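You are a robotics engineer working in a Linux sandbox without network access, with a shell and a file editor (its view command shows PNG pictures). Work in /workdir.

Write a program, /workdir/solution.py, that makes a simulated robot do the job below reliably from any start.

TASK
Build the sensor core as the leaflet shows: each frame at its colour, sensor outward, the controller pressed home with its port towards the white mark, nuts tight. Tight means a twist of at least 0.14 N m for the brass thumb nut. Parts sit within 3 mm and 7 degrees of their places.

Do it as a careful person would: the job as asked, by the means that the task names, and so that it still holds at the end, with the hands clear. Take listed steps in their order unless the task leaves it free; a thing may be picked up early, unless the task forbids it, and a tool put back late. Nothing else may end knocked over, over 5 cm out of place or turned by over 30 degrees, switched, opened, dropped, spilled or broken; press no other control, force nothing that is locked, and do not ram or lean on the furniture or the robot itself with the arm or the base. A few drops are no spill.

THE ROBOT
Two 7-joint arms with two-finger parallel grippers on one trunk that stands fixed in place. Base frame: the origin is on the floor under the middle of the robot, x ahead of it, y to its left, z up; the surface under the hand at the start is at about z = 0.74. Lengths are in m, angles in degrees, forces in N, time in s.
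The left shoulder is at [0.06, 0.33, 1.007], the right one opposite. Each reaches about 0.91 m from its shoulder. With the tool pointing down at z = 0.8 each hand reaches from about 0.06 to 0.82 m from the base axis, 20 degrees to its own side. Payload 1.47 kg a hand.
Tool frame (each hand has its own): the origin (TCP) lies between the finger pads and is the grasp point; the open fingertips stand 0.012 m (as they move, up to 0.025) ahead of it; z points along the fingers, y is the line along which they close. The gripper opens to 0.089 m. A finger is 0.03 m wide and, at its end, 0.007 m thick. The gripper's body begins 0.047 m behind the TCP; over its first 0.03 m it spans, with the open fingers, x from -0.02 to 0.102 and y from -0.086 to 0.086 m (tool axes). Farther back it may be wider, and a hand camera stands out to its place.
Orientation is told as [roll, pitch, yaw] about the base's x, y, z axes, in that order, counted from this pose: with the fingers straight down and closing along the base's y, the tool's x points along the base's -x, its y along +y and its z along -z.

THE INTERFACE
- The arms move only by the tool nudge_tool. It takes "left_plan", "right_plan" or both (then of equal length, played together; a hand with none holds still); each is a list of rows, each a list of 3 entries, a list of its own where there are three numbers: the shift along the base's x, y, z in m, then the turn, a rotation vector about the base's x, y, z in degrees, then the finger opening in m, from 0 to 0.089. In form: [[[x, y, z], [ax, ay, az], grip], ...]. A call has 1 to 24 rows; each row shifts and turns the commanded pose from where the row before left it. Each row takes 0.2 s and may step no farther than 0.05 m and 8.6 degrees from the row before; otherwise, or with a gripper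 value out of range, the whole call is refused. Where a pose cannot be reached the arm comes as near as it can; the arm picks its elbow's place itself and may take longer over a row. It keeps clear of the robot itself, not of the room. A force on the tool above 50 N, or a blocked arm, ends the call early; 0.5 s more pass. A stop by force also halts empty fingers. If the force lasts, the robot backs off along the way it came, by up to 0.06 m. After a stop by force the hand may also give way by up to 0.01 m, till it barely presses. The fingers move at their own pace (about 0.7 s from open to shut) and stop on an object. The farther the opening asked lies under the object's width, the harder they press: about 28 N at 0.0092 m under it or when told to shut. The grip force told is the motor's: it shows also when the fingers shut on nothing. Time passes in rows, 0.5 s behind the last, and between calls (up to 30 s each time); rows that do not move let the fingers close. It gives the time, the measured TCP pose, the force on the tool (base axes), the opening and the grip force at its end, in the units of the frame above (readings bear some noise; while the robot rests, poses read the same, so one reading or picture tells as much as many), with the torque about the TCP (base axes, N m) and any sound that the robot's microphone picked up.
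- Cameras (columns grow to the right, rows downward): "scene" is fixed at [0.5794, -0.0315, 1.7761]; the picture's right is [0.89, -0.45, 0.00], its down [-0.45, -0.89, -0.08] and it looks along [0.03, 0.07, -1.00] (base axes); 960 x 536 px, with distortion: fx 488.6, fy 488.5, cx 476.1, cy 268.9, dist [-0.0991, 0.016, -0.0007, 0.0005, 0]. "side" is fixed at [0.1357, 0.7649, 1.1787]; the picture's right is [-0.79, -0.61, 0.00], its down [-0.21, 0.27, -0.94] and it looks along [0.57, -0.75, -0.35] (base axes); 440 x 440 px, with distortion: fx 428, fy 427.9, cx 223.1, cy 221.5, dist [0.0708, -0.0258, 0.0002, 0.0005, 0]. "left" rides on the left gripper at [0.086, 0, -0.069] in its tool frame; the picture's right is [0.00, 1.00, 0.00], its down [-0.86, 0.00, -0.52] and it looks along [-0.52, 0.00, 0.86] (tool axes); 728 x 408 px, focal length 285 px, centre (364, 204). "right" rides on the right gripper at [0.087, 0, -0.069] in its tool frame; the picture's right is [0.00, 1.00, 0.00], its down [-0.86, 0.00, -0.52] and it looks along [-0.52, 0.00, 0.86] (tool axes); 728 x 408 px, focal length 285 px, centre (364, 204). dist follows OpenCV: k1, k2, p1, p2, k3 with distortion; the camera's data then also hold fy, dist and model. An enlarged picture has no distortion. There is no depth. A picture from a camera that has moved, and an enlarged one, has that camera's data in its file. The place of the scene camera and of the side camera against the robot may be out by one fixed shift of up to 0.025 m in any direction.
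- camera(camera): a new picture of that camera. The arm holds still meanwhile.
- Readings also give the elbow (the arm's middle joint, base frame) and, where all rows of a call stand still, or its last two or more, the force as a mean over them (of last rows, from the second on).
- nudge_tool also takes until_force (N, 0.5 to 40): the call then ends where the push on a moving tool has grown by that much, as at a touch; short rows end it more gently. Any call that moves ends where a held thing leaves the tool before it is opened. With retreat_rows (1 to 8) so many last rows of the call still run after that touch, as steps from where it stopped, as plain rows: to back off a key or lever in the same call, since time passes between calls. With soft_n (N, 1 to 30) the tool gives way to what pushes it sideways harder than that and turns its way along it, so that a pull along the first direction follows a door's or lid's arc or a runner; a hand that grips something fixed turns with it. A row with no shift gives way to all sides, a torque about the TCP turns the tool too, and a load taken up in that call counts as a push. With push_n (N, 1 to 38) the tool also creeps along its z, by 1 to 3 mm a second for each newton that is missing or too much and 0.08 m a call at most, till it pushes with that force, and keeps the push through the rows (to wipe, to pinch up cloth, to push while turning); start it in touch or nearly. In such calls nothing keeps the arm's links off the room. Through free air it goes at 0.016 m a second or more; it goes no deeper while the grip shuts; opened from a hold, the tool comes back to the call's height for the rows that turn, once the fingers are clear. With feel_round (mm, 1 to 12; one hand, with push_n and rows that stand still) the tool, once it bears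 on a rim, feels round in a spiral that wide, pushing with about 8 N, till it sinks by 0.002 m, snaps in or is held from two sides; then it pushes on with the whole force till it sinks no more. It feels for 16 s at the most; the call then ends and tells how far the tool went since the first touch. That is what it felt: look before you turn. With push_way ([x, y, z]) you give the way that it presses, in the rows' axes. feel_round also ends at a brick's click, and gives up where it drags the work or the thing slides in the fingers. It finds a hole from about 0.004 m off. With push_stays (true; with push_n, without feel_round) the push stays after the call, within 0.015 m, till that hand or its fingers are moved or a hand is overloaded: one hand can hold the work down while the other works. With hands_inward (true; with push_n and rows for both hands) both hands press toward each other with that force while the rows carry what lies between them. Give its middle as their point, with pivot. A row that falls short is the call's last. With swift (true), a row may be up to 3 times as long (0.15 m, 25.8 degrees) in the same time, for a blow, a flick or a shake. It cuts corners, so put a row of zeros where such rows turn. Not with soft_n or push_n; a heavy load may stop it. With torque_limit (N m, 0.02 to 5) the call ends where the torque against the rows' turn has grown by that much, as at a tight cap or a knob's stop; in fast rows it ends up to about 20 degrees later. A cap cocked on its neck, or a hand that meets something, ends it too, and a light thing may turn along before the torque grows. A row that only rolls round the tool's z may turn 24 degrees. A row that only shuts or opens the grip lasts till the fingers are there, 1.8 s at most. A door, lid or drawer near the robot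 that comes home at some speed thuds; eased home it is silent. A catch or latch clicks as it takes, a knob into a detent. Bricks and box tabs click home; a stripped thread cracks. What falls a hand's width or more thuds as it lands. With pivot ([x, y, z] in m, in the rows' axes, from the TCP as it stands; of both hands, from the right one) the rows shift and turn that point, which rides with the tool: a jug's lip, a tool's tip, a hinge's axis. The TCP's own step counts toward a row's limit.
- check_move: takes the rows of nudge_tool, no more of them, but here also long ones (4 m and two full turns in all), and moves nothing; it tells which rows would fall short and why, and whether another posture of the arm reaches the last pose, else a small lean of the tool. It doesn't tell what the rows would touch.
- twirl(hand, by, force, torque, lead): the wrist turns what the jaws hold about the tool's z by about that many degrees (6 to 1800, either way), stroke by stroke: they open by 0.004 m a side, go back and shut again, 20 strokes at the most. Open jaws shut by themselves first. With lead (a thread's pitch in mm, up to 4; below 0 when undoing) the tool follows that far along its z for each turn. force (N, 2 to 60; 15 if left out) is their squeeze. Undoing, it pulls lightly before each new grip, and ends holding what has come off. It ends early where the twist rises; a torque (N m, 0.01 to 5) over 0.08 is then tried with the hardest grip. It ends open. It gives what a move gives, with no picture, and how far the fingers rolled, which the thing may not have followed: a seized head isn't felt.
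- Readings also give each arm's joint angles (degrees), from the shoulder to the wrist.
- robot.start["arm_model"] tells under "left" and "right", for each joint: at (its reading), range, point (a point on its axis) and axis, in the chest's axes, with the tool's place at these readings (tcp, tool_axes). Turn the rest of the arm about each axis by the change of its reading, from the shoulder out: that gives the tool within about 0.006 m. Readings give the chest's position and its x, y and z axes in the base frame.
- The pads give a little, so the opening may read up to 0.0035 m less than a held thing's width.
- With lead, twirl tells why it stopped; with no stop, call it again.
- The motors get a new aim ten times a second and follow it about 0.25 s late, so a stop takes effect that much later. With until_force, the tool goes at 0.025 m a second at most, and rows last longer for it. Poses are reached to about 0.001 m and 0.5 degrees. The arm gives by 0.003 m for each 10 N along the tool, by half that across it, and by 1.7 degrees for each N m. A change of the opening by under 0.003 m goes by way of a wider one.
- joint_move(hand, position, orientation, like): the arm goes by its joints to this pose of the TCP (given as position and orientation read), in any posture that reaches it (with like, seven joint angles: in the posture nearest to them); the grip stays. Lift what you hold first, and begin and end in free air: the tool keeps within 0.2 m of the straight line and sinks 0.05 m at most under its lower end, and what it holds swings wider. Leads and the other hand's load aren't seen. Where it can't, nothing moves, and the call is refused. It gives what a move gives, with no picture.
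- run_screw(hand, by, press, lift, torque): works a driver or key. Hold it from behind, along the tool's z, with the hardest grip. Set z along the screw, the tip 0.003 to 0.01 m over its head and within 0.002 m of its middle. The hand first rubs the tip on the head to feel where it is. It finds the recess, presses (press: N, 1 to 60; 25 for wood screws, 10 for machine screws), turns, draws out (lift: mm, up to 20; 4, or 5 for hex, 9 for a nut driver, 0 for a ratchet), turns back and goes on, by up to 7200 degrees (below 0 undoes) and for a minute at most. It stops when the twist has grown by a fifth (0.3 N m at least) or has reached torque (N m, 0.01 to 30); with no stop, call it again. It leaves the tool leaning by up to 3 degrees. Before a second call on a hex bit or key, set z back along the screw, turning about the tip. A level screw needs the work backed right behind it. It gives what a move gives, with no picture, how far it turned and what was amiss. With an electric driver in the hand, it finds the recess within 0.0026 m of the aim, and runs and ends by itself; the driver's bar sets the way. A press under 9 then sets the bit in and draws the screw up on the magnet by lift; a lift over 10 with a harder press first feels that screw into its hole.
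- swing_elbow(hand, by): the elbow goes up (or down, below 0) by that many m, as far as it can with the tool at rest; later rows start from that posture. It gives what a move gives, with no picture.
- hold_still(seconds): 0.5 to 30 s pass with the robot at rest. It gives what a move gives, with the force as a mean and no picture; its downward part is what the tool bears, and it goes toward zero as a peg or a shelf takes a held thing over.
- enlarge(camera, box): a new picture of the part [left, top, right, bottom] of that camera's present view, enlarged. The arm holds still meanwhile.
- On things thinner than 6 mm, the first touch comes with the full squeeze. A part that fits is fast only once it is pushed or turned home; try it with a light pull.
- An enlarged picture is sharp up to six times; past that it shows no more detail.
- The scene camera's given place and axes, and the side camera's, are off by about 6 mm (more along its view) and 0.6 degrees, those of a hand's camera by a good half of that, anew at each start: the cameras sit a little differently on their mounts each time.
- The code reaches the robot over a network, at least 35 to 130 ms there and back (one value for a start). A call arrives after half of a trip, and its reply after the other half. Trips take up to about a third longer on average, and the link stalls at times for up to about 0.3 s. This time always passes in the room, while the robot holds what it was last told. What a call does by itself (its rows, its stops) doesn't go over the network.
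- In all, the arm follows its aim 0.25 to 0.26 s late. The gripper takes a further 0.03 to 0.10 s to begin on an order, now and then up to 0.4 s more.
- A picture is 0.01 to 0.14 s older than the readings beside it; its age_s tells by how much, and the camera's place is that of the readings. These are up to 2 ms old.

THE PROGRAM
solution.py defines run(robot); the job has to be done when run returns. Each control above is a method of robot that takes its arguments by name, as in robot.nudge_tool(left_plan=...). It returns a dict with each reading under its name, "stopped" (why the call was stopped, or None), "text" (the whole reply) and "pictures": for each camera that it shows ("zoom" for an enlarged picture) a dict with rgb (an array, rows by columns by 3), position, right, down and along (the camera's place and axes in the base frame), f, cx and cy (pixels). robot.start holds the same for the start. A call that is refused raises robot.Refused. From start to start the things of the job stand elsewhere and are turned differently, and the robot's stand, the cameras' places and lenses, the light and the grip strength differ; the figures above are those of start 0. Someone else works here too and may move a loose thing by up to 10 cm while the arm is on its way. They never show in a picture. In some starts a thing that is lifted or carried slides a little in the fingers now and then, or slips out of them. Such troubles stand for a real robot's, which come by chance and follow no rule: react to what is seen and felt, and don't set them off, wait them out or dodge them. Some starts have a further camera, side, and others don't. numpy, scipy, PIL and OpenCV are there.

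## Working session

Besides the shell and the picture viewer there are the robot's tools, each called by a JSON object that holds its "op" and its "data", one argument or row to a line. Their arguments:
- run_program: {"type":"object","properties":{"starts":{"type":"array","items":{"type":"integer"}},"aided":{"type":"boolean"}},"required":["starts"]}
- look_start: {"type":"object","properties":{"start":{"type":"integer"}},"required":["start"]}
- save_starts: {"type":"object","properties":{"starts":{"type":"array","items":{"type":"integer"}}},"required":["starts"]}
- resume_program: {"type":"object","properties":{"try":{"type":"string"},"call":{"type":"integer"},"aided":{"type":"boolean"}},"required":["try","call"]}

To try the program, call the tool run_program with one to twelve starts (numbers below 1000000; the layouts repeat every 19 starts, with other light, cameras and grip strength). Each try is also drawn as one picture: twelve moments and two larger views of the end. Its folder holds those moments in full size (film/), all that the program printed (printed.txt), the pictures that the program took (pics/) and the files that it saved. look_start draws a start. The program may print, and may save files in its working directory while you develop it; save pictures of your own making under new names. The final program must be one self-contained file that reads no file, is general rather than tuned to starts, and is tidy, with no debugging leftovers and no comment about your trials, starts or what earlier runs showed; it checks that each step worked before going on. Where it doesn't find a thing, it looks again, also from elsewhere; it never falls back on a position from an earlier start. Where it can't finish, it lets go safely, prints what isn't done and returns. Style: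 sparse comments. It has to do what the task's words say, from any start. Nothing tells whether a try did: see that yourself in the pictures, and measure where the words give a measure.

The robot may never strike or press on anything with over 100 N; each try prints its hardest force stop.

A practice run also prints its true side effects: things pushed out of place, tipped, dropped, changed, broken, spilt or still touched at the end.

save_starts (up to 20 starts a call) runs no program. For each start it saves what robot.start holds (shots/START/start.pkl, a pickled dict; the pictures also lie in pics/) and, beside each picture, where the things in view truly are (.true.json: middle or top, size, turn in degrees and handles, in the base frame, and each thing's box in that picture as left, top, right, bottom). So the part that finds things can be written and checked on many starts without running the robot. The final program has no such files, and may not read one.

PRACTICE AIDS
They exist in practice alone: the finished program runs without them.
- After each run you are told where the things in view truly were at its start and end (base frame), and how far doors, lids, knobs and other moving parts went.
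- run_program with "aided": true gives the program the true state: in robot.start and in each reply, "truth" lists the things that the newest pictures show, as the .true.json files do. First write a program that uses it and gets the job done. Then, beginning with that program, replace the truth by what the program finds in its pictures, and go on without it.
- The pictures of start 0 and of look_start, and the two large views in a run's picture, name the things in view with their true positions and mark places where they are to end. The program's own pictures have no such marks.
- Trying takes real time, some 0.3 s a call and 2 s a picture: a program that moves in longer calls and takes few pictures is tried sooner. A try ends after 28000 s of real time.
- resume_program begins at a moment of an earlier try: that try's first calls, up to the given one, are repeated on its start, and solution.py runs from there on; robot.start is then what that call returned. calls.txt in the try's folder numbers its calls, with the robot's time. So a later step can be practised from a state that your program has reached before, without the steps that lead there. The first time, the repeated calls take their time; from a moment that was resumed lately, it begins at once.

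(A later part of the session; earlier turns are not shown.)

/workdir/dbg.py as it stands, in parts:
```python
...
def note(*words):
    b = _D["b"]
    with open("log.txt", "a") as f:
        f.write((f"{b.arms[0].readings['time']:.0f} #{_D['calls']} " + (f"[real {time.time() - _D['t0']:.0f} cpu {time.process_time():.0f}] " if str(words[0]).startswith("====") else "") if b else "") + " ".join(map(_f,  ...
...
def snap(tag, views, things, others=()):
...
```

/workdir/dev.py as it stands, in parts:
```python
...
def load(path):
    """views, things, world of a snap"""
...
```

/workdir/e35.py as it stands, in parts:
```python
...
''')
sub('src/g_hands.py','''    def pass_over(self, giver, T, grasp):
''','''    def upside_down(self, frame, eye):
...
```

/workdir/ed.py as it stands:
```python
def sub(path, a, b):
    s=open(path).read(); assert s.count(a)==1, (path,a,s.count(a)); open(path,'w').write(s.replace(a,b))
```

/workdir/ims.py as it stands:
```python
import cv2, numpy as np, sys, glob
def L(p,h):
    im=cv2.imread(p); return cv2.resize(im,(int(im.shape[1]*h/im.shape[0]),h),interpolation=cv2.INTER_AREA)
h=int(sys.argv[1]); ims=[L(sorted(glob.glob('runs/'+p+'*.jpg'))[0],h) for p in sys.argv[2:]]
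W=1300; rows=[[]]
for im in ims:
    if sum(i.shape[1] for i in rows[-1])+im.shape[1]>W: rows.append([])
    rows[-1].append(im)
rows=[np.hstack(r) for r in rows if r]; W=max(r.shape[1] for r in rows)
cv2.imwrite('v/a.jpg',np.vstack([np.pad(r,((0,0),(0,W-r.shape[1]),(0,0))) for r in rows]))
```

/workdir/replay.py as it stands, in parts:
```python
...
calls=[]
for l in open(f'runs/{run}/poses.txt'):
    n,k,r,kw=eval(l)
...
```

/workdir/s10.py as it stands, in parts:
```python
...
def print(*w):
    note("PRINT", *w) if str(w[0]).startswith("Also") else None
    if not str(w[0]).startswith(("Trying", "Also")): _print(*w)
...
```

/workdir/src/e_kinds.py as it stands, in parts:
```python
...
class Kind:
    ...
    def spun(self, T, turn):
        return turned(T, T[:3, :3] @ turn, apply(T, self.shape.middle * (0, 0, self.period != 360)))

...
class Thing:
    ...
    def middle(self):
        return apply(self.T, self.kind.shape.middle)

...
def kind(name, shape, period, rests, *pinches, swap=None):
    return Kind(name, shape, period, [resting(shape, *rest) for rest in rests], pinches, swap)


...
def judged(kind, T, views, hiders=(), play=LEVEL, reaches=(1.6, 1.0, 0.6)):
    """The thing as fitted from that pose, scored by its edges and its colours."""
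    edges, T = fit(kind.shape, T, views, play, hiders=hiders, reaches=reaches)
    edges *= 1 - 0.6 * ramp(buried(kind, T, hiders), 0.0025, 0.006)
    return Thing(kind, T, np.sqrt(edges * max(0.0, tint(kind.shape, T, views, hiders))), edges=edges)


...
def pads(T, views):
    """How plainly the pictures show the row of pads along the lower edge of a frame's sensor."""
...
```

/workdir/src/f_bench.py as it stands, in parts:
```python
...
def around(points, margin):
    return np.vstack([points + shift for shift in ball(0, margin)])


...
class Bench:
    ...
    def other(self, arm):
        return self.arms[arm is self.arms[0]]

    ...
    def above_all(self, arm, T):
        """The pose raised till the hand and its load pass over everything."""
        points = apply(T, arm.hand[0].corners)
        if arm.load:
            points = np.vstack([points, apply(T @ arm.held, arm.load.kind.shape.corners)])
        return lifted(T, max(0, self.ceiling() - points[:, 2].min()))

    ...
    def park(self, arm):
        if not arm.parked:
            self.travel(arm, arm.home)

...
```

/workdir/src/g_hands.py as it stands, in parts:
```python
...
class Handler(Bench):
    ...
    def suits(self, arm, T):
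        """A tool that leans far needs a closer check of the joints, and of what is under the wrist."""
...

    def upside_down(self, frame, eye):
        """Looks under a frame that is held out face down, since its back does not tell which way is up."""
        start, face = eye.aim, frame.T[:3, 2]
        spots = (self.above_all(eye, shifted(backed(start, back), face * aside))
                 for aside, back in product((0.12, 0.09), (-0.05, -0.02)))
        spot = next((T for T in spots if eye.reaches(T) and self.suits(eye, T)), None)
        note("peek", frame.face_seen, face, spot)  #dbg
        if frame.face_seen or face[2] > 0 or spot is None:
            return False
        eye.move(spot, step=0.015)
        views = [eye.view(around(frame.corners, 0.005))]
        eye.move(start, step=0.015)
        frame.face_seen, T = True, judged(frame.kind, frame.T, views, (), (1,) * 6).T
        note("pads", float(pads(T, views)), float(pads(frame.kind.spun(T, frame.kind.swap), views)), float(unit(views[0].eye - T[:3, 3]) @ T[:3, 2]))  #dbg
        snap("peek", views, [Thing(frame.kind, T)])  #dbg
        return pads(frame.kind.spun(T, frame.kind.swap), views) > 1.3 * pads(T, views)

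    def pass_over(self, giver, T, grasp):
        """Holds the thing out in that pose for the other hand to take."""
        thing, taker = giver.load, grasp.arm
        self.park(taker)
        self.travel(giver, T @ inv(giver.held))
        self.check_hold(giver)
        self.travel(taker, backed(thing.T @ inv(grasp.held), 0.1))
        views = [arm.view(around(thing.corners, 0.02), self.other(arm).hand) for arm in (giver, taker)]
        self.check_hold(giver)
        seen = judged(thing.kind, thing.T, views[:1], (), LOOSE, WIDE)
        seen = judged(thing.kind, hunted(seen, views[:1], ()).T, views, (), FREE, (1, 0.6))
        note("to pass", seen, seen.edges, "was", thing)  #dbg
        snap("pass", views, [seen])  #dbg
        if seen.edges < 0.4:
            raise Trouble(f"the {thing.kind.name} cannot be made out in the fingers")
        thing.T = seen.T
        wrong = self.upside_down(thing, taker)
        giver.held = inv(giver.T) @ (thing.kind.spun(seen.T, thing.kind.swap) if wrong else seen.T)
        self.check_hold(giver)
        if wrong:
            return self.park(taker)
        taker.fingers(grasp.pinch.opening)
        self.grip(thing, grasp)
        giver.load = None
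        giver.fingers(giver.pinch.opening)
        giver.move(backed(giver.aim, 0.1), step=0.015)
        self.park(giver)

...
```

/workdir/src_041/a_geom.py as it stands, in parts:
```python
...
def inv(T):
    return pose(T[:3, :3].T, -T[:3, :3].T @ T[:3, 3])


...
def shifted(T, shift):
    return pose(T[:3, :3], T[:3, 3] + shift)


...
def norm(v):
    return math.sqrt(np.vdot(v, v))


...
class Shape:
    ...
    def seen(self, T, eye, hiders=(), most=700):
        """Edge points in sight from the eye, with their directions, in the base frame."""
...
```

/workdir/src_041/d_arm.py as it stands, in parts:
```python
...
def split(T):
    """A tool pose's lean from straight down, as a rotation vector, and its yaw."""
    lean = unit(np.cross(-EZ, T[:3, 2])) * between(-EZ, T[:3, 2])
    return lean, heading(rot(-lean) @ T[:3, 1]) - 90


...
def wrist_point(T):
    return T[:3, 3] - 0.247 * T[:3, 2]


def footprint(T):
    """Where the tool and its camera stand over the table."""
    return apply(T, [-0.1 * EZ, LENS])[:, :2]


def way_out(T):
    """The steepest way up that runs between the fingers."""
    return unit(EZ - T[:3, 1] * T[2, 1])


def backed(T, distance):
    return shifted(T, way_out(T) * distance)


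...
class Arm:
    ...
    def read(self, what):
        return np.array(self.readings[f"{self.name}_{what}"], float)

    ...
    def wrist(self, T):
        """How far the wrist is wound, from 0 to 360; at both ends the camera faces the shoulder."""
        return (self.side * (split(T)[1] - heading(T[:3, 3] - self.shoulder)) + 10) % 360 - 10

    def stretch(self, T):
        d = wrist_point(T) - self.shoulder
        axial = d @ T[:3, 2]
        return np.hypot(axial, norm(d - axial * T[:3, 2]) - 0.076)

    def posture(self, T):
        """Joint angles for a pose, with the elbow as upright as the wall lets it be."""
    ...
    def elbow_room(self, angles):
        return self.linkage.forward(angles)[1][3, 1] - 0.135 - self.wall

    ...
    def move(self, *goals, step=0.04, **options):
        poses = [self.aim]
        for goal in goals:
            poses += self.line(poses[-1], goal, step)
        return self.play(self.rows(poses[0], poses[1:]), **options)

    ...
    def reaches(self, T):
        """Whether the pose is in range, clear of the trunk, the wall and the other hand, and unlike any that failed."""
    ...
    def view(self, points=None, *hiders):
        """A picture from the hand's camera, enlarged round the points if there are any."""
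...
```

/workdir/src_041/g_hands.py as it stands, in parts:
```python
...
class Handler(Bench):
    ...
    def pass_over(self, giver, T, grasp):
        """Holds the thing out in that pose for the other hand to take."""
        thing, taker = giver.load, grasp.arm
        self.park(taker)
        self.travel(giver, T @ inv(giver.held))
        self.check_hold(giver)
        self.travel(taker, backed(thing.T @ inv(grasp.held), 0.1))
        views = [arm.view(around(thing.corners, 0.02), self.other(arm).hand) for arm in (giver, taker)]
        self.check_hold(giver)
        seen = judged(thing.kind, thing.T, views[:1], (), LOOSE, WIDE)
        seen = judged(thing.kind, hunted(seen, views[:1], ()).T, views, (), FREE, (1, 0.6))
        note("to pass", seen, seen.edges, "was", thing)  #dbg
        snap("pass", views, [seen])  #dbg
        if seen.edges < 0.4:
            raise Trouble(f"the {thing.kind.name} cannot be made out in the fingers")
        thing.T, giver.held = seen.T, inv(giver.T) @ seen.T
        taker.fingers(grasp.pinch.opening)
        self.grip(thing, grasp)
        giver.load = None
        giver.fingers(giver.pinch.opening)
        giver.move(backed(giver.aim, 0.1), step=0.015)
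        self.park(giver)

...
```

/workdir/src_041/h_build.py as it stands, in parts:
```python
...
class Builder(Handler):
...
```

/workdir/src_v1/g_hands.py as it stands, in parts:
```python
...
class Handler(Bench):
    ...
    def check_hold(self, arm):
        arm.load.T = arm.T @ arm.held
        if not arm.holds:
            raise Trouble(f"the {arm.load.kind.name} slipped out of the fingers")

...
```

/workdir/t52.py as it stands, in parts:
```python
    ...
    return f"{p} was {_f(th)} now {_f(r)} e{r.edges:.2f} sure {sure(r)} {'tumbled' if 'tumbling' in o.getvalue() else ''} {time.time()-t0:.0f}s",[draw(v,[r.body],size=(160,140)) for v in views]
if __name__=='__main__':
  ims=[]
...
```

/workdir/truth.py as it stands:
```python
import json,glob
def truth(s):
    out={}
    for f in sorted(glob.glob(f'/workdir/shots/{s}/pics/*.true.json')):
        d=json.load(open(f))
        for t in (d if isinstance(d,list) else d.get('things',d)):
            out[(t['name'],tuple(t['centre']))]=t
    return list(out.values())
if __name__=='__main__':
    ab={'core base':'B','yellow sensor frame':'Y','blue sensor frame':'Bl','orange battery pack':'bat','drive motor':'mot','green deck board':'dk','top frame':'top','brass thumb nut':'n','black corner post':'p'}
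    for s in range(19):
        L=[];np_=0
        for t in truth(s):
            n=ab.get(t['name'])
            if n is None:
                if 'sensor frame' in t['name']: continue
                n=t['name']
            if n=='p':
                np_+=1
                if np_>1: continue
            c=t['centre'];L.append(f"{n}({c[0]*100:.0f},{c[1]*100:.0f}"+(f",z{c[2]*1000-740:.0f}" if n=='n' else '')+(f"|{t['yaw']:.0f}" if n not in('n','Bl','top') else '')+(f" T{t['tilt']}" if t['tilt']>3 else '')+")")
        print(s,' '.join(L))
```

```bash
cd /workdir && cp final_041.py solution.py; for d in runs/043_*; do echo $d; grep -E "CONFUSED|pads|TROUBLE|peek False \[[^]]* -0\.[0-9]*\] None" $d/log.txt | grep -v slipped | cut -c1-110 | tr '\n' ';'; echo; done; ./lg 043_start5 | awk '/==== step blue/{f=1} f' | grep -E "====|DROPPED|CONF|located|grasp [lr]|peek|pads|to pass|laid" | cut -c1-130
```

```text
runs/043_start5
564 #410 pads 0.0319 0.0316 0.598;575 #418 TROUBLE the fingers did not close on the blue frame;605 #433 TROUBLE the fingers did not close on the blue frame;624 #443 TROUBLE the blue frame cannot be made out in the fingers;645 #453 TROUBLE the blue frame cannot be made out in the fingers;665 #463 TROUBLE the blue frame cannot be made out in the fingers;762 #525 peek False [-0.35 0.66 -0.67] None;866 #606 CONFUSED;895 #626 peek False [-0.32 -0.69 -0.65] None;1030 #733 CONFUSED;1120 #792 peek False [-0.35 0.66 -0.67] None;
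runs/043_start57
491 #360 CONFUSED;539 #386 pads 0.106 0.375 0.529;653 #459 pads 0.3 0.0317 0.574;752 #538 CONFUSED;796 #565 pads 0.101 0.382 0.543;1063 #743 pads 0.266 0.045 0.559;
runs/043_start60
676 #499 pads 0.0965 0.292 0.54;846 #616 CONFUSED;891 #643 pads 0.0222 0.213 0.422;1142 #815 pads 0.24 0.0469 0.511;
runs/043_start62
572 #428 TROUBLE the fingers did not close on the green frame;1043 #747 pads 0.293 0.0302 0.557;
runs/043_start64
428 #337 CONFUSED;540 #397 pads 0.308 0.0347 0.549;639 #477 CONFUSED;683 #504 pads 0.0426 0.231 0.429;856 #628 CONFUSED;907 #656 pads 0.0572 0.29 0.52;
runs/043_start68
641 #432 CONFUSED;736 #493 pads 0.0697 0.24 0.559;1088 #722 CONFUSED;1192 #784 pads 0.073 0.244 0.574;1356 #890 pads 0.0192 0.0342 0.375;1425 #937 pads 0.249 0.0231 0.561;
runs/043_start71
489 #375 pads 0.338 0.0362 0.543;652 #483 pads 0.298 0.036 0.532;883 #642 CONFUSED;977 #700 pads 0.0918 0.428 0.551;
runs/043_start73
158 #103 TROUBLE the fingers met something beside the post;202 #119 TROUBLE the fingers met something beside the post;246 #135 TROUBLE the fingers met something beside the post;754 #502 CONFUSED;799 #529 pads 0.0909 0.334 0.538;932 #602 peek False [-0.13 -0.69 -0.72] None;1050 #684 CONFUSED;1095 #710 pads 0.07 0.318 0.491;
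410 #336 [real 280 cpu 21] ==== step blue frame
428 #350 located <blue frame (496.3,297.8,785.8|20.8 t91.4) s0.81> 0.68 from [<blue frame (496.4,298.5,785.8|20.5 t91.3) s0.79>] w
428 #350 grasp left 1 0 w2 (496.6,296.6,838.0|20.8 t178.6)
446 #363 DROPPED [1 0.0161] 0.0001
464 #378 located <blue frame (419.5,238.0,781.3|-65.2 t118.5) s0.51> 0.53 from [<blue frame (429.9,223.4,785.8|26.5 t90.0) s0.50> 
493 #381 located <blue frame (421.7,239.7,776.1|-65.9 t118.5) s0.73> 0.74 from [<blue frame (401.6,206.9,835.8|30.0 t90.0) s0.48> 
493 #381 grasp left 85 10 w8.3 (447.6,272.7,799.0|-65.5 t170.0)
556 #406 to pass <blue frame (545.3,-119.0,949.3|44.7 t115.4) s0.58> 0.461 was <blue frame (550.5,-99.8,949.8|41.3 t116.2) s0.73>
556 #406 peek False [0.80 -0.43 -0.43] (664.4,-199.5,980.5|-138.8 t134.8)
564 #410 pads 0.0319 0.0316 0.598
564 #410   snap k045_peek
594 #428 to pass <blue frame (527.9,-115.1,937.3|43.6 t113.8) s0.64> 0.51 was <blue frame (550.7,-99.3,950.6|43.9 t114.6) s0.73>
594 #428 peek True [0.77 -0.49 -0.40] (661.6,-204.3,985.7|-136.1 t136.5)
624 #443 to pass <blue frame (549.3,-97.9,943.5|43.1 t115.4) s0.00> 0.254 was <blue frame (550.2,-99.6,950.4|42.0 t115.0) s0.73>
645 #453 to pass <blue frame (553.7,-106.3,950.3|40.8 t112.3) s0.21> 0.21 was <blue frame (550.1,-100.2,950.3|42.0 t115.0) s0.73>
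665 #463 to pass <blue frame (547.9,-102.8,945.5|45.2 t114.1) s0.00> 0.288 was <blue frame (550.3,-99.6,950.3|42.0 t115.0) s0.73>
686 #473 to pass <blue frame (566.4,-87.8,959.1|41.8 t113.3) s0.41> 0.424 was <blue frame (549.4,-100.3,949.5|42.0 t115.0) s0.73>
686 #473 peek True [0.80 -0.45 -0.40] (663.6,-200.0,986.7|-138.0 t138.6)
722 #498 located <blue frame (339.8,-157.2,766.9|2.1 t43.1) s0.00> 0.22 from [<blue frame (326.6,-149.1,780.3|34.2 t75.0) s0.36>] 
727 #501 located <blue frame (358.9,-143.8,745.2|-13.0 t179.6) s0.91> 0.84 from [<blue frame (355.2,-139.6,742.7|-79.3 t180.0) s0.
727 #501 grasp right 89 21 w8.3 (362.7,-106.4,774.6|167.0 t159.0)
762 #525 to pass <blue frame (450.9,-99.7,950.5|-165.3 t131.8) s0.62> 0.732 was <blue frame (450.4,-99.7,950.0|-165.0 t131.3) s0.9
762 #525 peek False [-0.35 0.66 -0.67] None
818 #564 [real 606 cpu 108] ==== step green frame
833 #578 located <green frame (480.6,339.0,785.8|20.7 t91.3) s0.82> 0.7 from [<green frame (480.9,339.6,785.9|20.7 t91.3) s0.79>] 
833 #578 grasp left 3 0 w2 (481.0,337.9,838.1|-159.3 t178.7)
853 #591 DROPPED [1 0.0675] 0
866 #606 CONFUSED
866 #606 located <green frame (496.6,244.4,754.8|-142.0 t163.4) s0.91> 0.83 from [<green frame (498.5,247.4,742.7|37.5 t180.0) s0.
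866 #606 grasp left 101 22.3 w8.3 (518.4,205.7,772.4|-136.4 t158.4)
895 #626 to pass <green frame (452.0,99.6,949.9|-13.4 t130.8) s0.63> 0.667 was <green frame (450.4,99.9,949.9|-14.7 t131.4) s0.91>
895 #626 peek False [-0.32 -0.69 -0.65] None
952 #667 [real 681 cpu 115] ==== step red frame
970 #682 located <red frame (465.1,379.9,785.8|20.9 t91.5) s0.81> 0.68 from [<red frame (465.2,380.2,786.3|21.0 t91.3) s0.79>] was
970 #682 grasp left 3 0 w2 (465.5,378.6,838.1|20.9 t178.5)
996 #705 located <red frame (465.4,379.8,785.8|20.8 t91.7) s0.73> 0.79 from [<red frame (462.1,385.1,780.3|-159.1 t75.0) s0.52> <r
996 #705 grasp left 28 0 w2 (465.9,378.3,838.1|20.8 t178.3)
1014 #718 DROPPED [0.727 0] 0
1030 #733 CONFUSED
1030 #733 located <red frame (482.0,338.9,767.4|-158.7 t174.3) s0.90> 0.83 from [<red frame (481.9,339.2,767.7|111.9 t180.0) s0.76
1030 #733 grasp left 93 15 w8.3 (514.0,359.7,796.2|-68.7 t165.0)
1068 #757 laid [0.00 0.00 0.00] [0.14 -0.02 -0.15] [-0.60 0.50 1.1]
1081 #767 located <red frame (358.4,-39.7,745.2|130.7 t179.3) s0.89> 0.81 from [<red frame (358.6,-39.8,744.5|-47.0 t169.2) s0.74>
1081 #767 grasp right 92 21 w8.3 (333.2,-67.7,774.6|-49.3 t159.0)
1120 #792 to pass <red frame (450.2,-100.2,950.5|-165.2 t131.9) s0.61> 0.705 was <red frame (450.3,-99.9,949.8|-165.0 t131.3) s0.8
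1120 #792 peek False [-0.35 0.66 -0.67] None
1182 #839 [real 806 cpu 130] ==== step yellow frame
1199 #853 located <yellow frame (449.0,422.2,785.4|20.9 t90.0) s0.79> 0.69 from [<yellow frame (448.9,422.7,786.4|21.4 t91.2) s0.7
1199 #853 grasp left 5 0 w2 (449.0,422.2,837.7|20.9 t180.0)
1219 #870 DROPPED [0.552 0] 0.0001
1233 #885 located <yellow frame (448.6,421.9,785.9|20.7 t90.7) s0.80> 0.68 from [<yellow frame (448.4,421.3,785.8|21.1 t90.0) s0.7
1233 #885 grasp left 30 0 w2 (448.6,421.9,838.2|20.7 t180.0)
```

```bash
cd /workdir && cat fake.py | head -50; ./lg 043_start73 | sed -n '/==== step post/,+32p' | head -34 | cut -c1-200; ./lg 043_start68 | grep -B8 -A14 "pads 0.0192" | cut -c1-160; grep -h "snap k.*_peek" runs/043_start68/log.txt runs/043_start5/log.txt
```

```text
import sys,dev
from dev import *
from dev import _f
G=dev.__dict__
LOG=[]
G['note']=lambda *w: LOG.append(' '.join(map(_f,w)))
G['keep']=lambda *a,**k: None
K={k.name:k for k in [BASE,BATTERY,MOTOR,DECK,CONTROLLER,POSTS,TOP,NUT,STAND,RACK,*FRAMES.values()]}
class Fake:
    class Refused(Exception): pass
    def __init__(s,n):
        s.start=pickle.load(open(f'shots/{n}/start.pkl','rb'));s.t=0;s.calls=0;s.minroom=1;s.j7=0;s.sag=0;s.swings=0;s.near=9
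    def put(s,a,T,q):
        r=a.readings;r[a.name+'_position']=T[:3,3];r[a.name+'_orientation']=Rotation.from_matrix(T[:3,:3]@DOWN).as_euler('xyz',degrees=True);r[a.name+'_joint angles']=q
        r[a.name+'_ft_force']=[0,0,0]
    def check(s,a,q):
        if a.side<0 and s.swings>6: s.minroom=min(s.minroom,a.elbow_room(q))
        s.j7=max(s.j7,abs(q[6]))
    def joint_move(s,hand,position,orientation,like):
        a=s.b.arms[hand=='right'];q0=a.read('joint angles');q=np.array(like);s.calls+=1;s.swings+=1
        T=pose(Rotation.from_euler('xyz',orientation,degrees=True).as_matrix()@DOWN,position)
        s.t+=.8+max(np.abs(q-q0).max()/50,norm(T[:3,3]-a.T[:3,3])/.25)
        o=s.b.other(a)
        for x in np.linspace(q0,q,12):
            s.check(a,x);P=a.linkage.forward(x)[0];s.sag=max(s.sag,s.b.above_all(a,P)[2,3]-P[2,3])
            s.near=min(s.near,np.linalg.norm(footprint(P)[:,None]-footprint(o.T),axis=-1).min())
        s.put(a,T,q);return dict(stopped=None)
    def nudge_tool(s,left_plan=None,right_plan=None,until_force=None):
        a=s.b.arms[left_plan is None];T=a.aim;q=a.read('joint angles');s.calls+=1;s.t+=.6
        for sh,tu,g in left_plan or right_plan:
            T=pose(rot(tu)@T[:3,:3],T[:3,3]+sh);s.t+=max(.2,norm(sh)/.025 if until_force else 0)
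            for _ in range(3):
                P,pts,ax=a.linkage.forward(q);e=np.r_[T[:3,3]-P[:3,3],np.radians(rotvec(T[:3,:3]@P[:3,:3].T))]
                J=np.c_[np.cross(ax,P[:3,3]-pts),ax].T;q=q+np.degrees(J.T@np.linalg.solve(J@J.T+1e-5*np.eye(6),e))
            s.check(a,q)
        a.readings[a.name+'_finger_gap']=g if g>0 else s.width
        s.put(a,T,q);return dict(stopped=None)
    def twirl(s,**k): s.t+=160;return dict(stopped='torque asked for')
Arm.view=lambda s,p=None,*h:(setattr(s.robot,'t',s.robot.t+.7),View(s.lens,np.eye(4)))[1]
G['fit']=lambda shape,T,*a,**k:(.9,T)
G['refined']=lambda kind,T,*a,**k:Thing(kind,T,.8)
G['search']=lambda *a,**k:[]
G['sweep']=lambda shape,poses,*a,**k:[(1,poses[len(poses)//2])]
G['tint']=lambda *a,**k:.8
G['agreement']=lambda *a,**k:.8
G['calibrate']=lambda shape,T,v:(np.eye(4),T)
G['judged']=lambda kind,T,*a,**k:Thing(kind,T,.8)
G['resolved']=lambda g,*a:(1,g)
G['oriented']=lambda t,*a:t
G['faced']=lambda k,T,*a:T
81 #58 [real 69 cpu 13] ==== step post
92 #68   snap k007_wide
97 #71 located <post (487.5,-253.9,747.8|0.5 t0.1) s0.91> 0.84 from [<post (487.4,-253.9,748.0|0.5) s0.87>] was <post (487.6,-255.8,748.0|0.5) s0.60>
97 #71   snap k008_close
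97 #71   off [-14.3 -234.5 0.07] 0 -42.3
97 #71 grasp right 3 0 w17.8 (487.5,-253.9,832.8|-89.5 t180.0)
103 #75 before pick 0.914 [0.05 0.18 0.00]
103 #75   snap k009_pick
108 #78 at grasp [0.00 -0.00 0.00] [0.00 -0.20 -0.16] [0.10 0.90 0.40]
110 #79 gripped 18 [-0.10 0.20 -1.1]
112 #80 lifted 18 [0.40 -0.10 -0.30]
113 #82 SOUND heard: thud [stopped text time chest position chest axes heard stopped (right hand) pictures]
116 #82 short [0.69 -0.12 -5.7] [0.21 -0.08 0.05] [33.9 14.0 1.5 101.8 -0.60 64.4 -7.2] 172 0.5 stopped (right hand): the held thing left the tool; the commanded pose is now the measured one
116 #82 TROUBLE the post slipped out of the fingers
123 #92 trace [537.0 -161.0 750.0] 0.446
128 #95   snap k011_wide
132 #98 located <post (504.8,-188.4,748.7|129.1 t89.8) s0.90> 0.87 from [<post (504.9,-188.2,748.9|128.9 t90.0) s0.93> <post (495.1,-185.4,773.9|129.1 t90.0) s0.62> <post (519.1,-176.7,748.9|129.0 t90
132 #98   snap k012_close
132 #98   off [35.6 -142.4 -40.8] 90 -3.64
132 #98 grasp right 274 123 w17.8 (509.4,-184.7,779.6|39.1 t139.0)
155 #102 before pick 0.875 [-0.17 -0.22 0.00]
155 #102   snap k013_pick
158 #103 stop right stopped in row 5 (right hand): the force on the tool changed by as much as was asked; the commanded pose now lies on the row's line, as far along as the tool got [0.40 -0.30 1.00]
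158 #103 TROUBLE the fingers met something beside the post
166 #110   snap k014_wide
170 #113 located <post (570.1,-135.4,749.5|129.2 t90.5) s0.89> 0.85 from [<post (570.4,-135.4,748.9|129.0 t90.0) s0.94>] was <post (569.9,-135.6,748.9|129.1 t90.0) s0.90>
170 #113   snap k015_close
170 #113   off [35.7 -142.4 -40.5] 90.5 -3.58
170 #113 grasp right 286 125 w17.8 (549.1,-152.5,779.5|39.2 t159.0)
196 #117 before pick 0.858 [0.04 0.19 0.00]
196 #117   snap k016_pick
202 #119 stop right stopped in row 3 (right hand): the force on the tool changed by as much as was asked; the commanded pose now lies on the row's line, as far along as the tool got [0.30 -0.60 -0.10]
202 #119 TROUBLE the fingers met something beside the post
386 #217 [real 295 cpu 93] ==== step post
1333 #876 at grasp [0.00 0.00 0.01] [0.13 -0.03 -0.17] [0.70 -0.50 0.60]
1334 #877 gripped 8.3 [-0.50 0.40 0.00]
1336 #878 lifted 8.3 [0.20 1.00 -0.60]
1338 #880 refused right (334.5,-90.5,896.7|33.8 t159.0) (434.0,59.6,938.4|140.0 t135.0)
1349 #886 to pass <yellow frame (457.1,103.7,949.0|152.6 t135.5) s0.61> 0.534 was <yellow frame (453.1,101.5,957.0|155.4 t130.7) s0.93>
1349 #886   snap k105_pass
1349 #886 peek False [0.14 0.69 -0.71] (499.2,241.6,934.4|-24.9 t134.6)
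1352 #887 stop left stopped in row 9 (right hand): the held thing left the tool; the commanded pose is now the measured one [-0.60 0.10 -1.7]
1356 #890 pads 0.0192 0.0342 0.375
1356 #890   snap k106_peek
1356 #890 TROUBLE the yellow frame slipped out of the fingers
1370 #905 trace [472.0 139.0 750.0] 0.644
1374 #908   snap k108_wide
1379 #911 located <yellow frame (485.6,166.2,747.7|124.2 t171.4) s0.83> 0.71 from [<yellow frame (488.1,167.7,742.7|123.0 t180.0) s0.72>] was <yellow frame (472
1379 #911   snap k109_close
1379 #911   off [53.4 156.1 -43.0] 82.1 -166
1379 #911 grasp left 148 45 w8.3 (453.1,153.8,780.5|129.8 t134.7)
1389 #915 before pick 0.726 [0.11 -0.45 0.00]
1389 #915   snap k110_pick
1402 #924 at grasp [0.00 0.00 0.01] [-0.02 -0.23 -0.16] [0.20 -0.20 0.20]
1403 #925 gripped 8.3 [1.00 0.60 0.60]
1404 #926 lifted 8.3 [0.10 0.70 -0.30]
1409 #928 posture [37.0 0.01 10.9 134.1 79.1 15.7 -4.7] [29.0 0.10 18.8 134.0 78.9 15.8 -4.8]
736 #493   snap k062_peek
1192 #784   snap k094_peek
1356 #890   snap k106_peek
1425 #937   snap k112_peek
564 #410   snap k045_peek
```

```bash
cd /workdir && cat > t69.py <<'EOF'
exec(open('dev.py').read())
import re
class R: pass
cases=[]
for run in sorted(glob.glob('runs/043_*')+glob.glob('runs/040_*')+glob.glob('runs/033_*')):
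    n=int(run.split('start')[1])%19
    P={}
    for l in open(run+'/poses.txt'):
        c=int(l[1:l.index(',')]);P[c]=l
    for m in re.finditer(r'#(\d+)   snap (k\d+_pass)',open(run+'/log.txt').read()):
        c=max(k for k in P if k<=int(m[1]));rd=eval(P[c].replace('np.float64',''))[2]
        r=R();r.start=pickle.load(open(f'shots/{n}/start.pkl','rb'))
        b=Builder(r);b.arms[0].readings.update(rd)
        views,things,world=load(f'{run}/{m[2]}.pkl');b.things=world
        fr=next(t for t in world if t.kind is things[0].kind);fr.T=things[0].T
        giver=min(b.arms,key=lambda a:norm(a.T[:3,3]-fr.middle));eye=b.other(giver);giver.load=fr
        for a in b.arms:a.aim=a.T
        b.arms[1].wall=min(-.48,*(t.middle[1]-.15 for t in world))
        if fr.T[2,2]<0: cases.append((run,c,b,fr,giver,eye))
def why(b,eye,T):
    x,y,_=wrist_point(T);q=eye.posture(T)
    return f"r{int(eye.reaches(T))} s{int(b.suits(eye,T))} st{eye.stretch(T):.2f} w{eye.wrist(T):.0f} sh{norm((x,y)-eye.shoulder[:2]):.2f} x{x:.2f} av{int((np.linalg.norm(footprint(T)[:, None] - eye.avoid, axis=-1) > [[0.21, 0.18], [0.18, 0.15]]).all())} el{None if q is None else round(eye.elbow_room(q),3)}"
if __name__=='__main__':
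  for run,c,b,fr,giver,eye in cases:
    start,face=eye.aim,fr.T[:3,2]
    S=[b.above_all(eye,shifted(backed(start,k),face*a)) for a,k in product((.12,.09),(-.05,-.02))]
    ok=[eye.reaches(T) and b.suits(eye,T) for T in S]
    if not ok[0]:
        print(run,c,eye.name,'start',why(b,eye,start))
        for T in S: print('    ',why(b,eye,T))
  print(len(cases))
EOF
python3 t69.py; python3 ims.py 200 043_start68/k062 043_start68/k112 043_start5/k045
```

```text
runs/033_start13 1247 right start r1 s1 st0.36 w194 sh0.41 x0.45 av1 el0.025
     r1 s0 st0.35 w192 sh0.41 x0.45 av1 el0.014
     r0 s1 st0.36 w188 sh0.42 x0.45 av1 el0.017
     r1 s0 st0.34 w194 sh0.41 x0.45 av1 el0.012
     r1 s0 st0.35 w190 sh0.42 x0.45 av1 el-0.004
runs/033_start3 882 left start r1 s1 st0.31 w62 sh0.31 x0.30 av1 el0.718
     r1 s0 st0.23 w58 sh0.27 x0.29 av1 elNone
     r1 s0 st0.22 w57 sh0.26 x0.29 av1 elNone
     r1 s0 st0.25 w60 sh0.29 x0.30 av1 elNone
     r1 s0 st0.24 w58 sh0.28 x0.29 av1 el0.709
runs/033_start4 1079 left start r1 s1 st0.38 w64 sh0.39 x0.42 av1 el0.679
     r1 s0 st0.29 w61 sh0.35 x0.39 av1 elNone
     r1 s0 st0.29 w60 sh0.34 x0.38 av1 elNone
     r1 s0 st0.31 w62 sh0.37 x0.40 av1 elNone
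     r1 s0 st0.31 w62 sh0.35 x0.39 av1 el0.682
runs/040_start18 817 right start r1 s1 st0.38 w64 sh0.39 x0.42 av1 el0.028
     r1 s0 st0.29 w61 sh0.35 x0.39 av1 elNone
     r1 s0 st0.29 w60 sh0.34 x0.38 av1 elNone
     r1 s0 st0.31 w62 sh0.37 x0.40 av1 elNone
     r1 s0 st0.31 w62 sh0.35 x0.39 av1 el0.007
runs/040_start5 888 left start r1 s1 st0.38 w64 sh0.40 x0.42 av1 el0.679
     r1 s0 st0.29 w61 sh0.35 x0.39 av1 elNone
     r1 s0 st0.29 w61 sh0.34 x0.38 av1 elNone
     r1 s0 st0.32 w62 sh0.37 x0.40 av1 el0.673
     r1 s0 st0.31 w62 sh0.35 x0.39 av1 el0.682
runs/043_start5 524 left start r1 s1 st0.38 w65 sh0.39 x0.42 av1 el0.68
     r1 s0 st0.29 w62 sh0.35 x0.39 av1 elNone
     r1 s0 st0.29 w61 sh0.34 x0.38 av1 elNone
     r1 s0 st0.31 w63 sh0.37 x0.40 av1 el0.674
     r1 s0 st0.31 w62 sh0.35 x0.39 av1 el0.683
runs/043_start5 625 right start r1 s1 st0.38 w63 sh0.39 x0.42 av1 el0.028
     r1 s0 st0.30 w60 sh0.35 x0.40 av1 elNone
     r1 s0 st0.29 w59 sh0.34 x0.39 av1 elNone
     r1 s0 st0.32 w61 sh0.37 x0.41 av1 elNone
     r1 s0 st0.31 w61 sh0.36 x0.40 av1 el0.009
runs/043_start5 791 left start r1 s1 st0.38 w64 sh0.39 x0.42 av1 el0.679
     r1 s0 st0.29 w61 sh0.35 x0.39 av1 elNone
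     r1 s0 st0.29 w60 sh0.34 x0.38 av1 elNone
     r1 s0 st0.32 w62 sh0.37 x0.40 av1 elNone
     r1 s0 st0.31 w62 sh0.35 x0.39 av1 el0.682
runs/043_start57 603 left start r1 s1 st0.38 w64 sh0.39 x0.42 av1 el0.68
     r1 s0 st0.29 w62 sh0.35 x0.39 av1 elNone
     r1 s0 st0.28 w61 sh0.33 x0.38 av1 elNone
     r1 s0 st0.31 w63 sh0.36 x0.40 av1 elNone
     r1 s0 st0.31 w62 sh0.35 x0.39 av1 el0.683
runs/043_start64 728 left start r1 s1 st0.38 w64 sh0.40 x0.42 av1 el0.679
     r1 s0 st0.29 w61 sh0.35 x0.39 av1 elNone
     r1 s0 st0.29 w60 sh0.34 x0.38 av1 elNone
     r1 s0 st0.32 w62 sh0.37 x0.40 av1 el0.674
     r1 s0 st0.31 w62 sh0.35 x0.39 av1 el0.683
runs/043_start73 601 right start r1 s1 st0.32 w62 sh0.32 x0.30 av1 el0.118
     r1 s0 st0.23 w59 sh0.28 x0.29 av1 elNone
     r1 s0 st0.22 w57 sh0.26 x0.29 av1 elNone
     r1 s0 st0.25 w60 sh0.29 x0.30 av1 elNone
     r1 s0 st0.24 w59 sh0.28 x0.29 av1 el0.131
50
```

View /workdir/v/a.jpg

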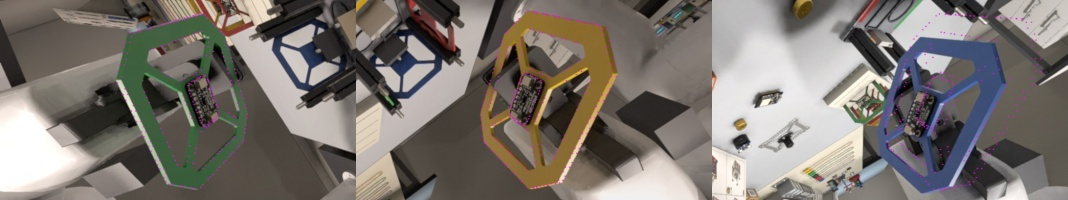

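```bash
cd /workdir && cat > e36.py <<'EOF'
from ed import sub
s=open('src/g_hands.py').read()
a=s.index('    def upside_down(');b=s.index('    def pass_over(')
s=s[:a]+'''    def upside_down(self, giver, eye):
        """Looks under a frame that is held out face down, since its back does not tell which way is up."""
        frame, face = giver.load, giver.load.T[:3, 2]
        if frame.face_seen or face[2] > 0:
            return False
        for (aside, nearer), (arm, sign) in product(((0.12, 0.05), (0.12, 0), (0.085, 0.05)), ((eye, 1), (giver, -1))):
            start = arm.aim
            spot = self.above_all(arm, shifted(start, sign * (aside * face - nearer * way_out(eye.aim))))
            if arm.reaches(spot) and self.suits(arm, spot):
                arm.move(spot, step=0.015)
                self.check_hold(giver)
                views = [eye.view(around(frame.corners, 0.005))]
                arm.move(start, step=0.015)
                T = judged(frame.kind, frame.T, views, (), (1,) * 6).T
                right, wrong = pads(T, views), pads(frame.kind.spun(T, frame.kind.swap), views)
                note("pads", float(right), float(wrong), sign, aside, nearer)  #dbg
                snap("peek", views, [Thing(frame.kind, T)])  #dbg
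                frame.face_seen = max(right, wrong) > 0.14
                return frame.face_seen and wrong > right
        note("NO SPOT")  #dbg
        return False

'''+s[b:]
open('src/g_hands.py','w').write(s)
sub('src/g_hands.py','''        thing.T = seen.T
        wrong = self.upside_down(thing, taker)
        giver.held = inv(giver.T) @ (thing.kind.spun(seen.T, thing.kind.swap) if wrong else seen.T)
        self.check_hold(giver)
        if wrong:
            return self.park(taker)
''','''        thing.T, giver.held = seen.T, inv(giver.T) @ seen.T
        if self.upside_down(giver, taker):
            giver.held = thing.kind.spun(giver.held, thing.kind.swap)
            self.park(taker)
            return self.check_hold(giver)
        self.check_hold(giver)
''')
EOF
python3 e36.py && cat > t70.py <<'EOF'
__name__='x'
exec(open('t69.py').read())
from collections import Counter
C=Counter()
for run,c,b,fr,giver,eye in cases:
    face=fr.T[:3,2];ok=''
    for (aside, nearer), (arm, sign) in product(((0.12, 0.05), (0.12, 0), (0.085, 0.05)), ((eye, 1), (giver, -1))):
        T=b.above_all(arm, shifted(arm.aim, sign * (aside * face - nearer * way_out(eye.aim))))
        ok+=str(int(arm.reaches(T) and b.suits(arm,T)))
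    C[ok]+=1
print(C)
EOF
sed -i "s/^__name__='x'/import builtins/" t70.py; sed -i "s/^if __name__=='__main__':/if 'builtins' not in globals():/" t69.py; python3 t70.py; awk 'length>122 && !/#dbg/ {print FILENAME": "FNR": "length}' src/*.py
```

```text
src/e_kinds.py: 126: 127
src/e_kinds.py: 127: 123
src/g_hands.py: 356: 123
Traceback (most recent call last):
  File "/workdir/t70.py", line 8, in <module>
    T=b.above_all(arm, shifted(arm.aim, sign * (aside * face - nearer * way_out(eye.aim))))
  File "/workdir/src/f_bench.py", line 72, in above_all
    points = np.vstack([points, apply(T @ arm.held, arm.load.kind.shape.corners)])
                                      ~~^~~~~~~~~~
ValueError: matmul: Input operand 1 does not have enough dimensions (has 0, gufunc core with signature (n?,k),(k,m?)->(n?,m?) requires 1)
```

```bash
cd /workdir && ls && cat t69.py t70.py && cat e36.py && cat mk
```

```text
__pycache__
audit.pkl
cal0.py
calL3.pkl
calR3.pkl
calx.pkl
dbg.py
dev.py
e1.py
e19.py
e20.py
e21.py
e22.py
e23.py
e24.py
e25.py
e26.py
e27.py
e28.py
e29.py
e30.py
e31.py
e32.py
e33.py
e34.py
e35.py
e36.py
ed.py
fake.py
final_027.py
final_041.py
ims.py
lg
lib0.py
lint.py
mc.py
meas.py
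mk
mkx
mont.py
motors.pkl
mounts3.pkl
ortho.py
p.txt
parts3.pkl
pics
poses50.pkl
pz.py
pz2.py
r3.pkl
replay.py
rnd.py
runs
s1.py
s10.py
s2.py
s3.py
s4.py
s5.py
s6.py
s7.py
s8.py
s9.py
sbase.py
sc.py
sensors.pkl
shots
slips.py
solution.py
src
src_018
src_019
src_021
src_021pre
src_023
src_025
src_026
src_027
src_033
src_040
src_041
src_v1
st.py
start0
t1.py
t10.py
t11.py
t12.py
t13.py
t14.py
t15.py
t16.py
t17.py
t18.py
t19.py
t2.py
t20.py
t21.py
t22.py
t23.py
t24.py
t25.py
t26.py
t27.py
t28.py
t29.py
t3.py
t30.py
t31.py
t32.py
t33.py
t34.py
t35.py
t36.py
t37.py
t38.py
t39.py
t4.py
t40.py
t41.py
t42.py
t43.py
t44.py
t45.py
t46.py
t47.py
t48.py
t49.py
t5.py
t50.py
t51.py
t52.py
t53.py
t54.py
t55.py
t56.py
t57.py
t58.py
t59.py
t6.py
t60.py
t61.py
t62.py
t63.py
t64.py
t65.py
t65.txt
t66.py
t67.py
t68.py
t69.py
t7.py
t70.py
t8.py
t9.py
truth.py
v
worlds.pkl
worlds.py
x1.py
x2.py
x3.py
x4.py
x5.py
zp.py
exec(open('dev.py').read())
import re
class R: pass
cases=[]
for run in sorted(glob.glob('runs/043_*')+glob.glob('runs/040_*')+glob.glob('runs/033_*')):
    n=int(run.split('start')[1])%19
    P={}
    for l in open(run+'/poses.txt'):
        c=int(l[1:l.index(',')]);P[c]=l
    for m in re.finditer(r'#(\d+)   snap (k\d+_pass)',open(run+'/log.txt').read()):
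        c=max(k for k in P if k<=int(m[1]));rd=eval(P[c].replace('np.float64',''))[2]
        r=R();r.start=pickle.load(open(f'shots/{n}/start.pkl','rb'))
        b=Builder(r);b.arms[0].readings.update(rd)
        views,things,world=load(f'{run}/{m[2]}.pkl');b.things=world
        fr=next(t for t in world if t.kind is things[0].kind);fr.T=things[0].T
        giver=min(b.arms,key=lambda a:norm(a.T[:3,3]-fr.middle));eye=b.other(giver);giver.load=fr
        for a in b.arms:a.aim=a.T
        b.arms[1].wall=min(-.48,*(t.middle[1]-.15 for t in world))
        if fr.T[2,2]<0: cases.append((run,c,b,fr,giver,eye))
def why(b,eye,T):
    x,y,_=wrist_point(T);q=eye.posture(T)
    return f"r{int(eye.reaches(T))} s{int(b.suits(eye,T))} st{eye.stretch(T):.2f} w{eye.wrist(T):.0f} sh{norm((x,y)-eye.shoulder[:2]):.2f} x{x:.2f} av{int((np.linalg.norm(footprint(T)[:, None] - eye.avoid, axis=-1) > [[0.21, 0.18], [0.18, 0.15]]).all())} el{None if q is None else round(eye.elbow_room(q),3)}"
if 'builtins' not in globals():
  for run,c,b,fr,giver,eye in cases:
    start,face=eye.aim,fr.T[:3,2]
    S=[b.above_all(eye,shifted(backed(start,k),face*a)) for a,k in product((.12,.09),(-.05,-.02))]
    ok=[eye.reaches(T) and b.suits(eye,T) for T in S]
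    if not ok[0]:
        print(run,c,eye.name,'start',why(b,eye,start))
        for T in S: print('    ',why(b,eye,T))
  print(len(cases))
import builtins
exec(open('t69.py').read())
from collections import Counter
C=Counter()
for run,c,b,fr,giver,eye in cases:
    face=fr.T[:3,2];ok=''
    for (aside, nearer), (arm, sign) in product(((0.12, 0.05), (0.12, 0), (0.085, 0.05)), ((eye, 1), (giver, -1))):
        T=b.above_all(arm, shifted(arm.aim, sign * (aside * face - nearer * way_out(eye.aim))))
        ok+=str(int(arm.reaches(T) and b.suits(arm,T)))
    C[ok]+=1
print(C)
from ed import sub
s=open('src/g_hands.py').read()
a=s.index('    def upside_down(');b=s.index('    def pass_over(')
s=s[:a]+'''    def upside_down(self, giver, eye):
        """Looks under a frame that is held out face down, since its back does not tell which way is up."""
        frame, face = giver.load, giver.load.T[:3, 2]
        if frame.face_seen or face[2] > 0:
            return False
        for (aside, nearer), (arm, sign) in product(((0.12, 0.05), (0.12, 0), (0.085, 0.05)), ((eye, 1), (giver, -1))):
            start = arm.aim
            spot = self.above_all(arm, shifted(start, sign * (aside * face - nearer * way_out(eye.aim))))
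            if arm.reaches(spot) and self.suits(arm, spot):
                arm.move(spot, step=0.015)
                self.check_hold(giver)
                views = [eye.view(around(frame.corners, 0.005))]
                arm.move(start, step=0.015)
                T = judged(frame.kind, frame.T, views, (), (1,) * 6).T
                right, wrong = pads(T, views), pads(frame.kind.spun(T, frame.kind.swap), views)
                note("pads", float(right), float(wrong), sign, aside, nearer)  #dbg
                snap("peek", views, [Thing(frame.kind, T)])  #dbg
                frame.face_seen = max(right, wrong) > 0.14
                return frame.face_seen and wrong > right
        note("NO SPOT")  #dbg
        return False

'''+s[b:]
open('src/g_hands.py','w').write(s)
sub('src/g_hands.py','''        thing.T = seen.T
        wrong = self.upside_down(thing, taker)
        giver.held = inv(giver.T) @ (thing.kind.spun(seen.T, thing.kind.swap) if wrong else seen.T)
        self.check_hold(giver)
        if wrong:
            return self.park(taker)
''','''        thing.T, giver.held = seen.T, inv(giver.T) @ seen.T
        if self.upside_down(giver, taker):
            giver.held = thing.kind.spun(giver.held, thing.kind.swap)
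            self.park(taker)
            return self.check_hold(giver)
        self.check_hold(giver)
''')
#!/bin/bash
# ./mk: development build; ./mk final: the clean program
cd /workdir
if [ "$1" = final ]; then cat src/[a-y]_*.py | grep -v '#dbg' > solution.py
else cat src/[a-y]_*.py dbg.py $1 > solution.py; fi
python3 -m py_compile solution.py && python3 lint.py
```

```bash
cd /workdir && diff -r src_041 src; wc -l src/*.py final_041.py
```

```text
diff -r src_041/e_kinds.py src/e_kinds.py
74a75
>     face_seen: bool = False
266,267c267,268
< def way_up(frame, before, views):
<     """A frame's pose as it most likely came from the one before, or as the row of pads under its sensor shows."""
---
> def pads(T, views):
>     """How plainly the pictures show the row of pads along the lower edge of a frame's sensor."""
269a271,273
>     patches = [sample(view.tones, view.project(apply(T, points)).reshape(*x.shape, 2))[..., 0]
>                for view in views if unit(view.eye - T[:3, 3]) @ T[:3, 2] > 0.3]
>     return sum(np.abs(cv2.blur(patch - patch.mean(), (1, 5)) @ wave).max() / len(wave) for patch in patches)
271,275d274
<     def evidence(T):
<         patches = [sample(view.tones, view.project(apply(T, points)).reshape(*x.shape, 2))[..., 0]
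<                    for view in views if unit(view.eye - T[:3, 3]) @ T[:3, 2] > 0.3]
<         pads = sum(np.abs(cv2.blur(patch - patch.mean(), (1, 5)) @ wave).max() / len(wave) for patch in patches)
<         return pads + np.exp(2 * np.trace(T[:3, :3].T @ before[:3, :3])) / 400
277c276,279
<     return max(frame.T, frame.kind.spun(frame.T, frame.kind.swap), key=evidence)
---
> def way_up(frame, before, views):
>     """A frame's pose as it most likely came from the one before, or as its sensor shows."""
>     return max(frame.T, frame.kind.spun(frame.T, frame.kind.swap),
>                key=lambda T: pads(T, views) + np.exp(2 * np.trace(T[:3, :3].T @ before[:3, :3])) / 400)
diff -r src_041/f_bench.py src/f_bench.py
126c126,127
<             thing.measured, thing.fallen, thing.score, arm.load = False, True, 1.0, None
---
>             thing.measured = thing.face_seen = False
>             thing.fallen, thing.score, arm.load = True, 1.0, None
diff -r src_041/g_hands.py src/g_hands.py
268a269,290
>     def upside_down(self, giver, eye):
>         """Looks under a frame that is held out face down, since its back does not tell which way is up."""
>         frame, face = giver.load, giver.load.T[:3, 2]
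>         if frame.face_seen or face[2] > 0:
>             return False
>         for (aside, nearer), (arm, sign) in product(((0.12, 0.05), (0.12, 0), (0.085, 0.05)), ((eye, 1), (giver, -1))):
>             start = arm.aim
>             spot = self.above_all(arm, shifted(start, sign * (aside * face - nearer * way_out(eye.aim))))
>             if arm.reaches(spot) and self.suits(arm, spot):
>                 arm.move(spot, step=0.015)
>                 self.check_hold(giver)
>                 views = [eye.view(around(frame.corners, 0.005))]
>                 arm.move(start, step=0.015)
>                 T = judged(frame.kind, frame.T, views, (), (1,) * 6).T
>                 right, wrong = pads(T, views), pads(frame.kind.spun(T, frame.kind.swap), views)
>                 note("pads", float(right), float(wrong), sign, aside, nearer)  #dbg
>                 snap("peek", views, [Thing(frame.kind, T)])  #dbg
>                 frame.face_seen = max(right, wrong) > 0.14
>                 return frame.face_seen and wrong > right
>         note("NO SPOT")  #dbg
>         return False
> 
284a307,311
>         if self.upside_down(giver, taker):
>             giver.held = thing.kind.spun(giver.held, thing.kind.swap)
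>             self.park(taker)
>             return self.check_hold(giver)
>         self.check_hold(giver)
   261 src/a_geom.py
   232 src/b_models.py
   304 src/c_vision.py
   253 src/d_arm.py
   306 src/e_kinds.py
   430 src/f_bench.py
   417 src/g_hands.py
   415 src/h_build.py
  2538 final_041.py
  5156 total
```

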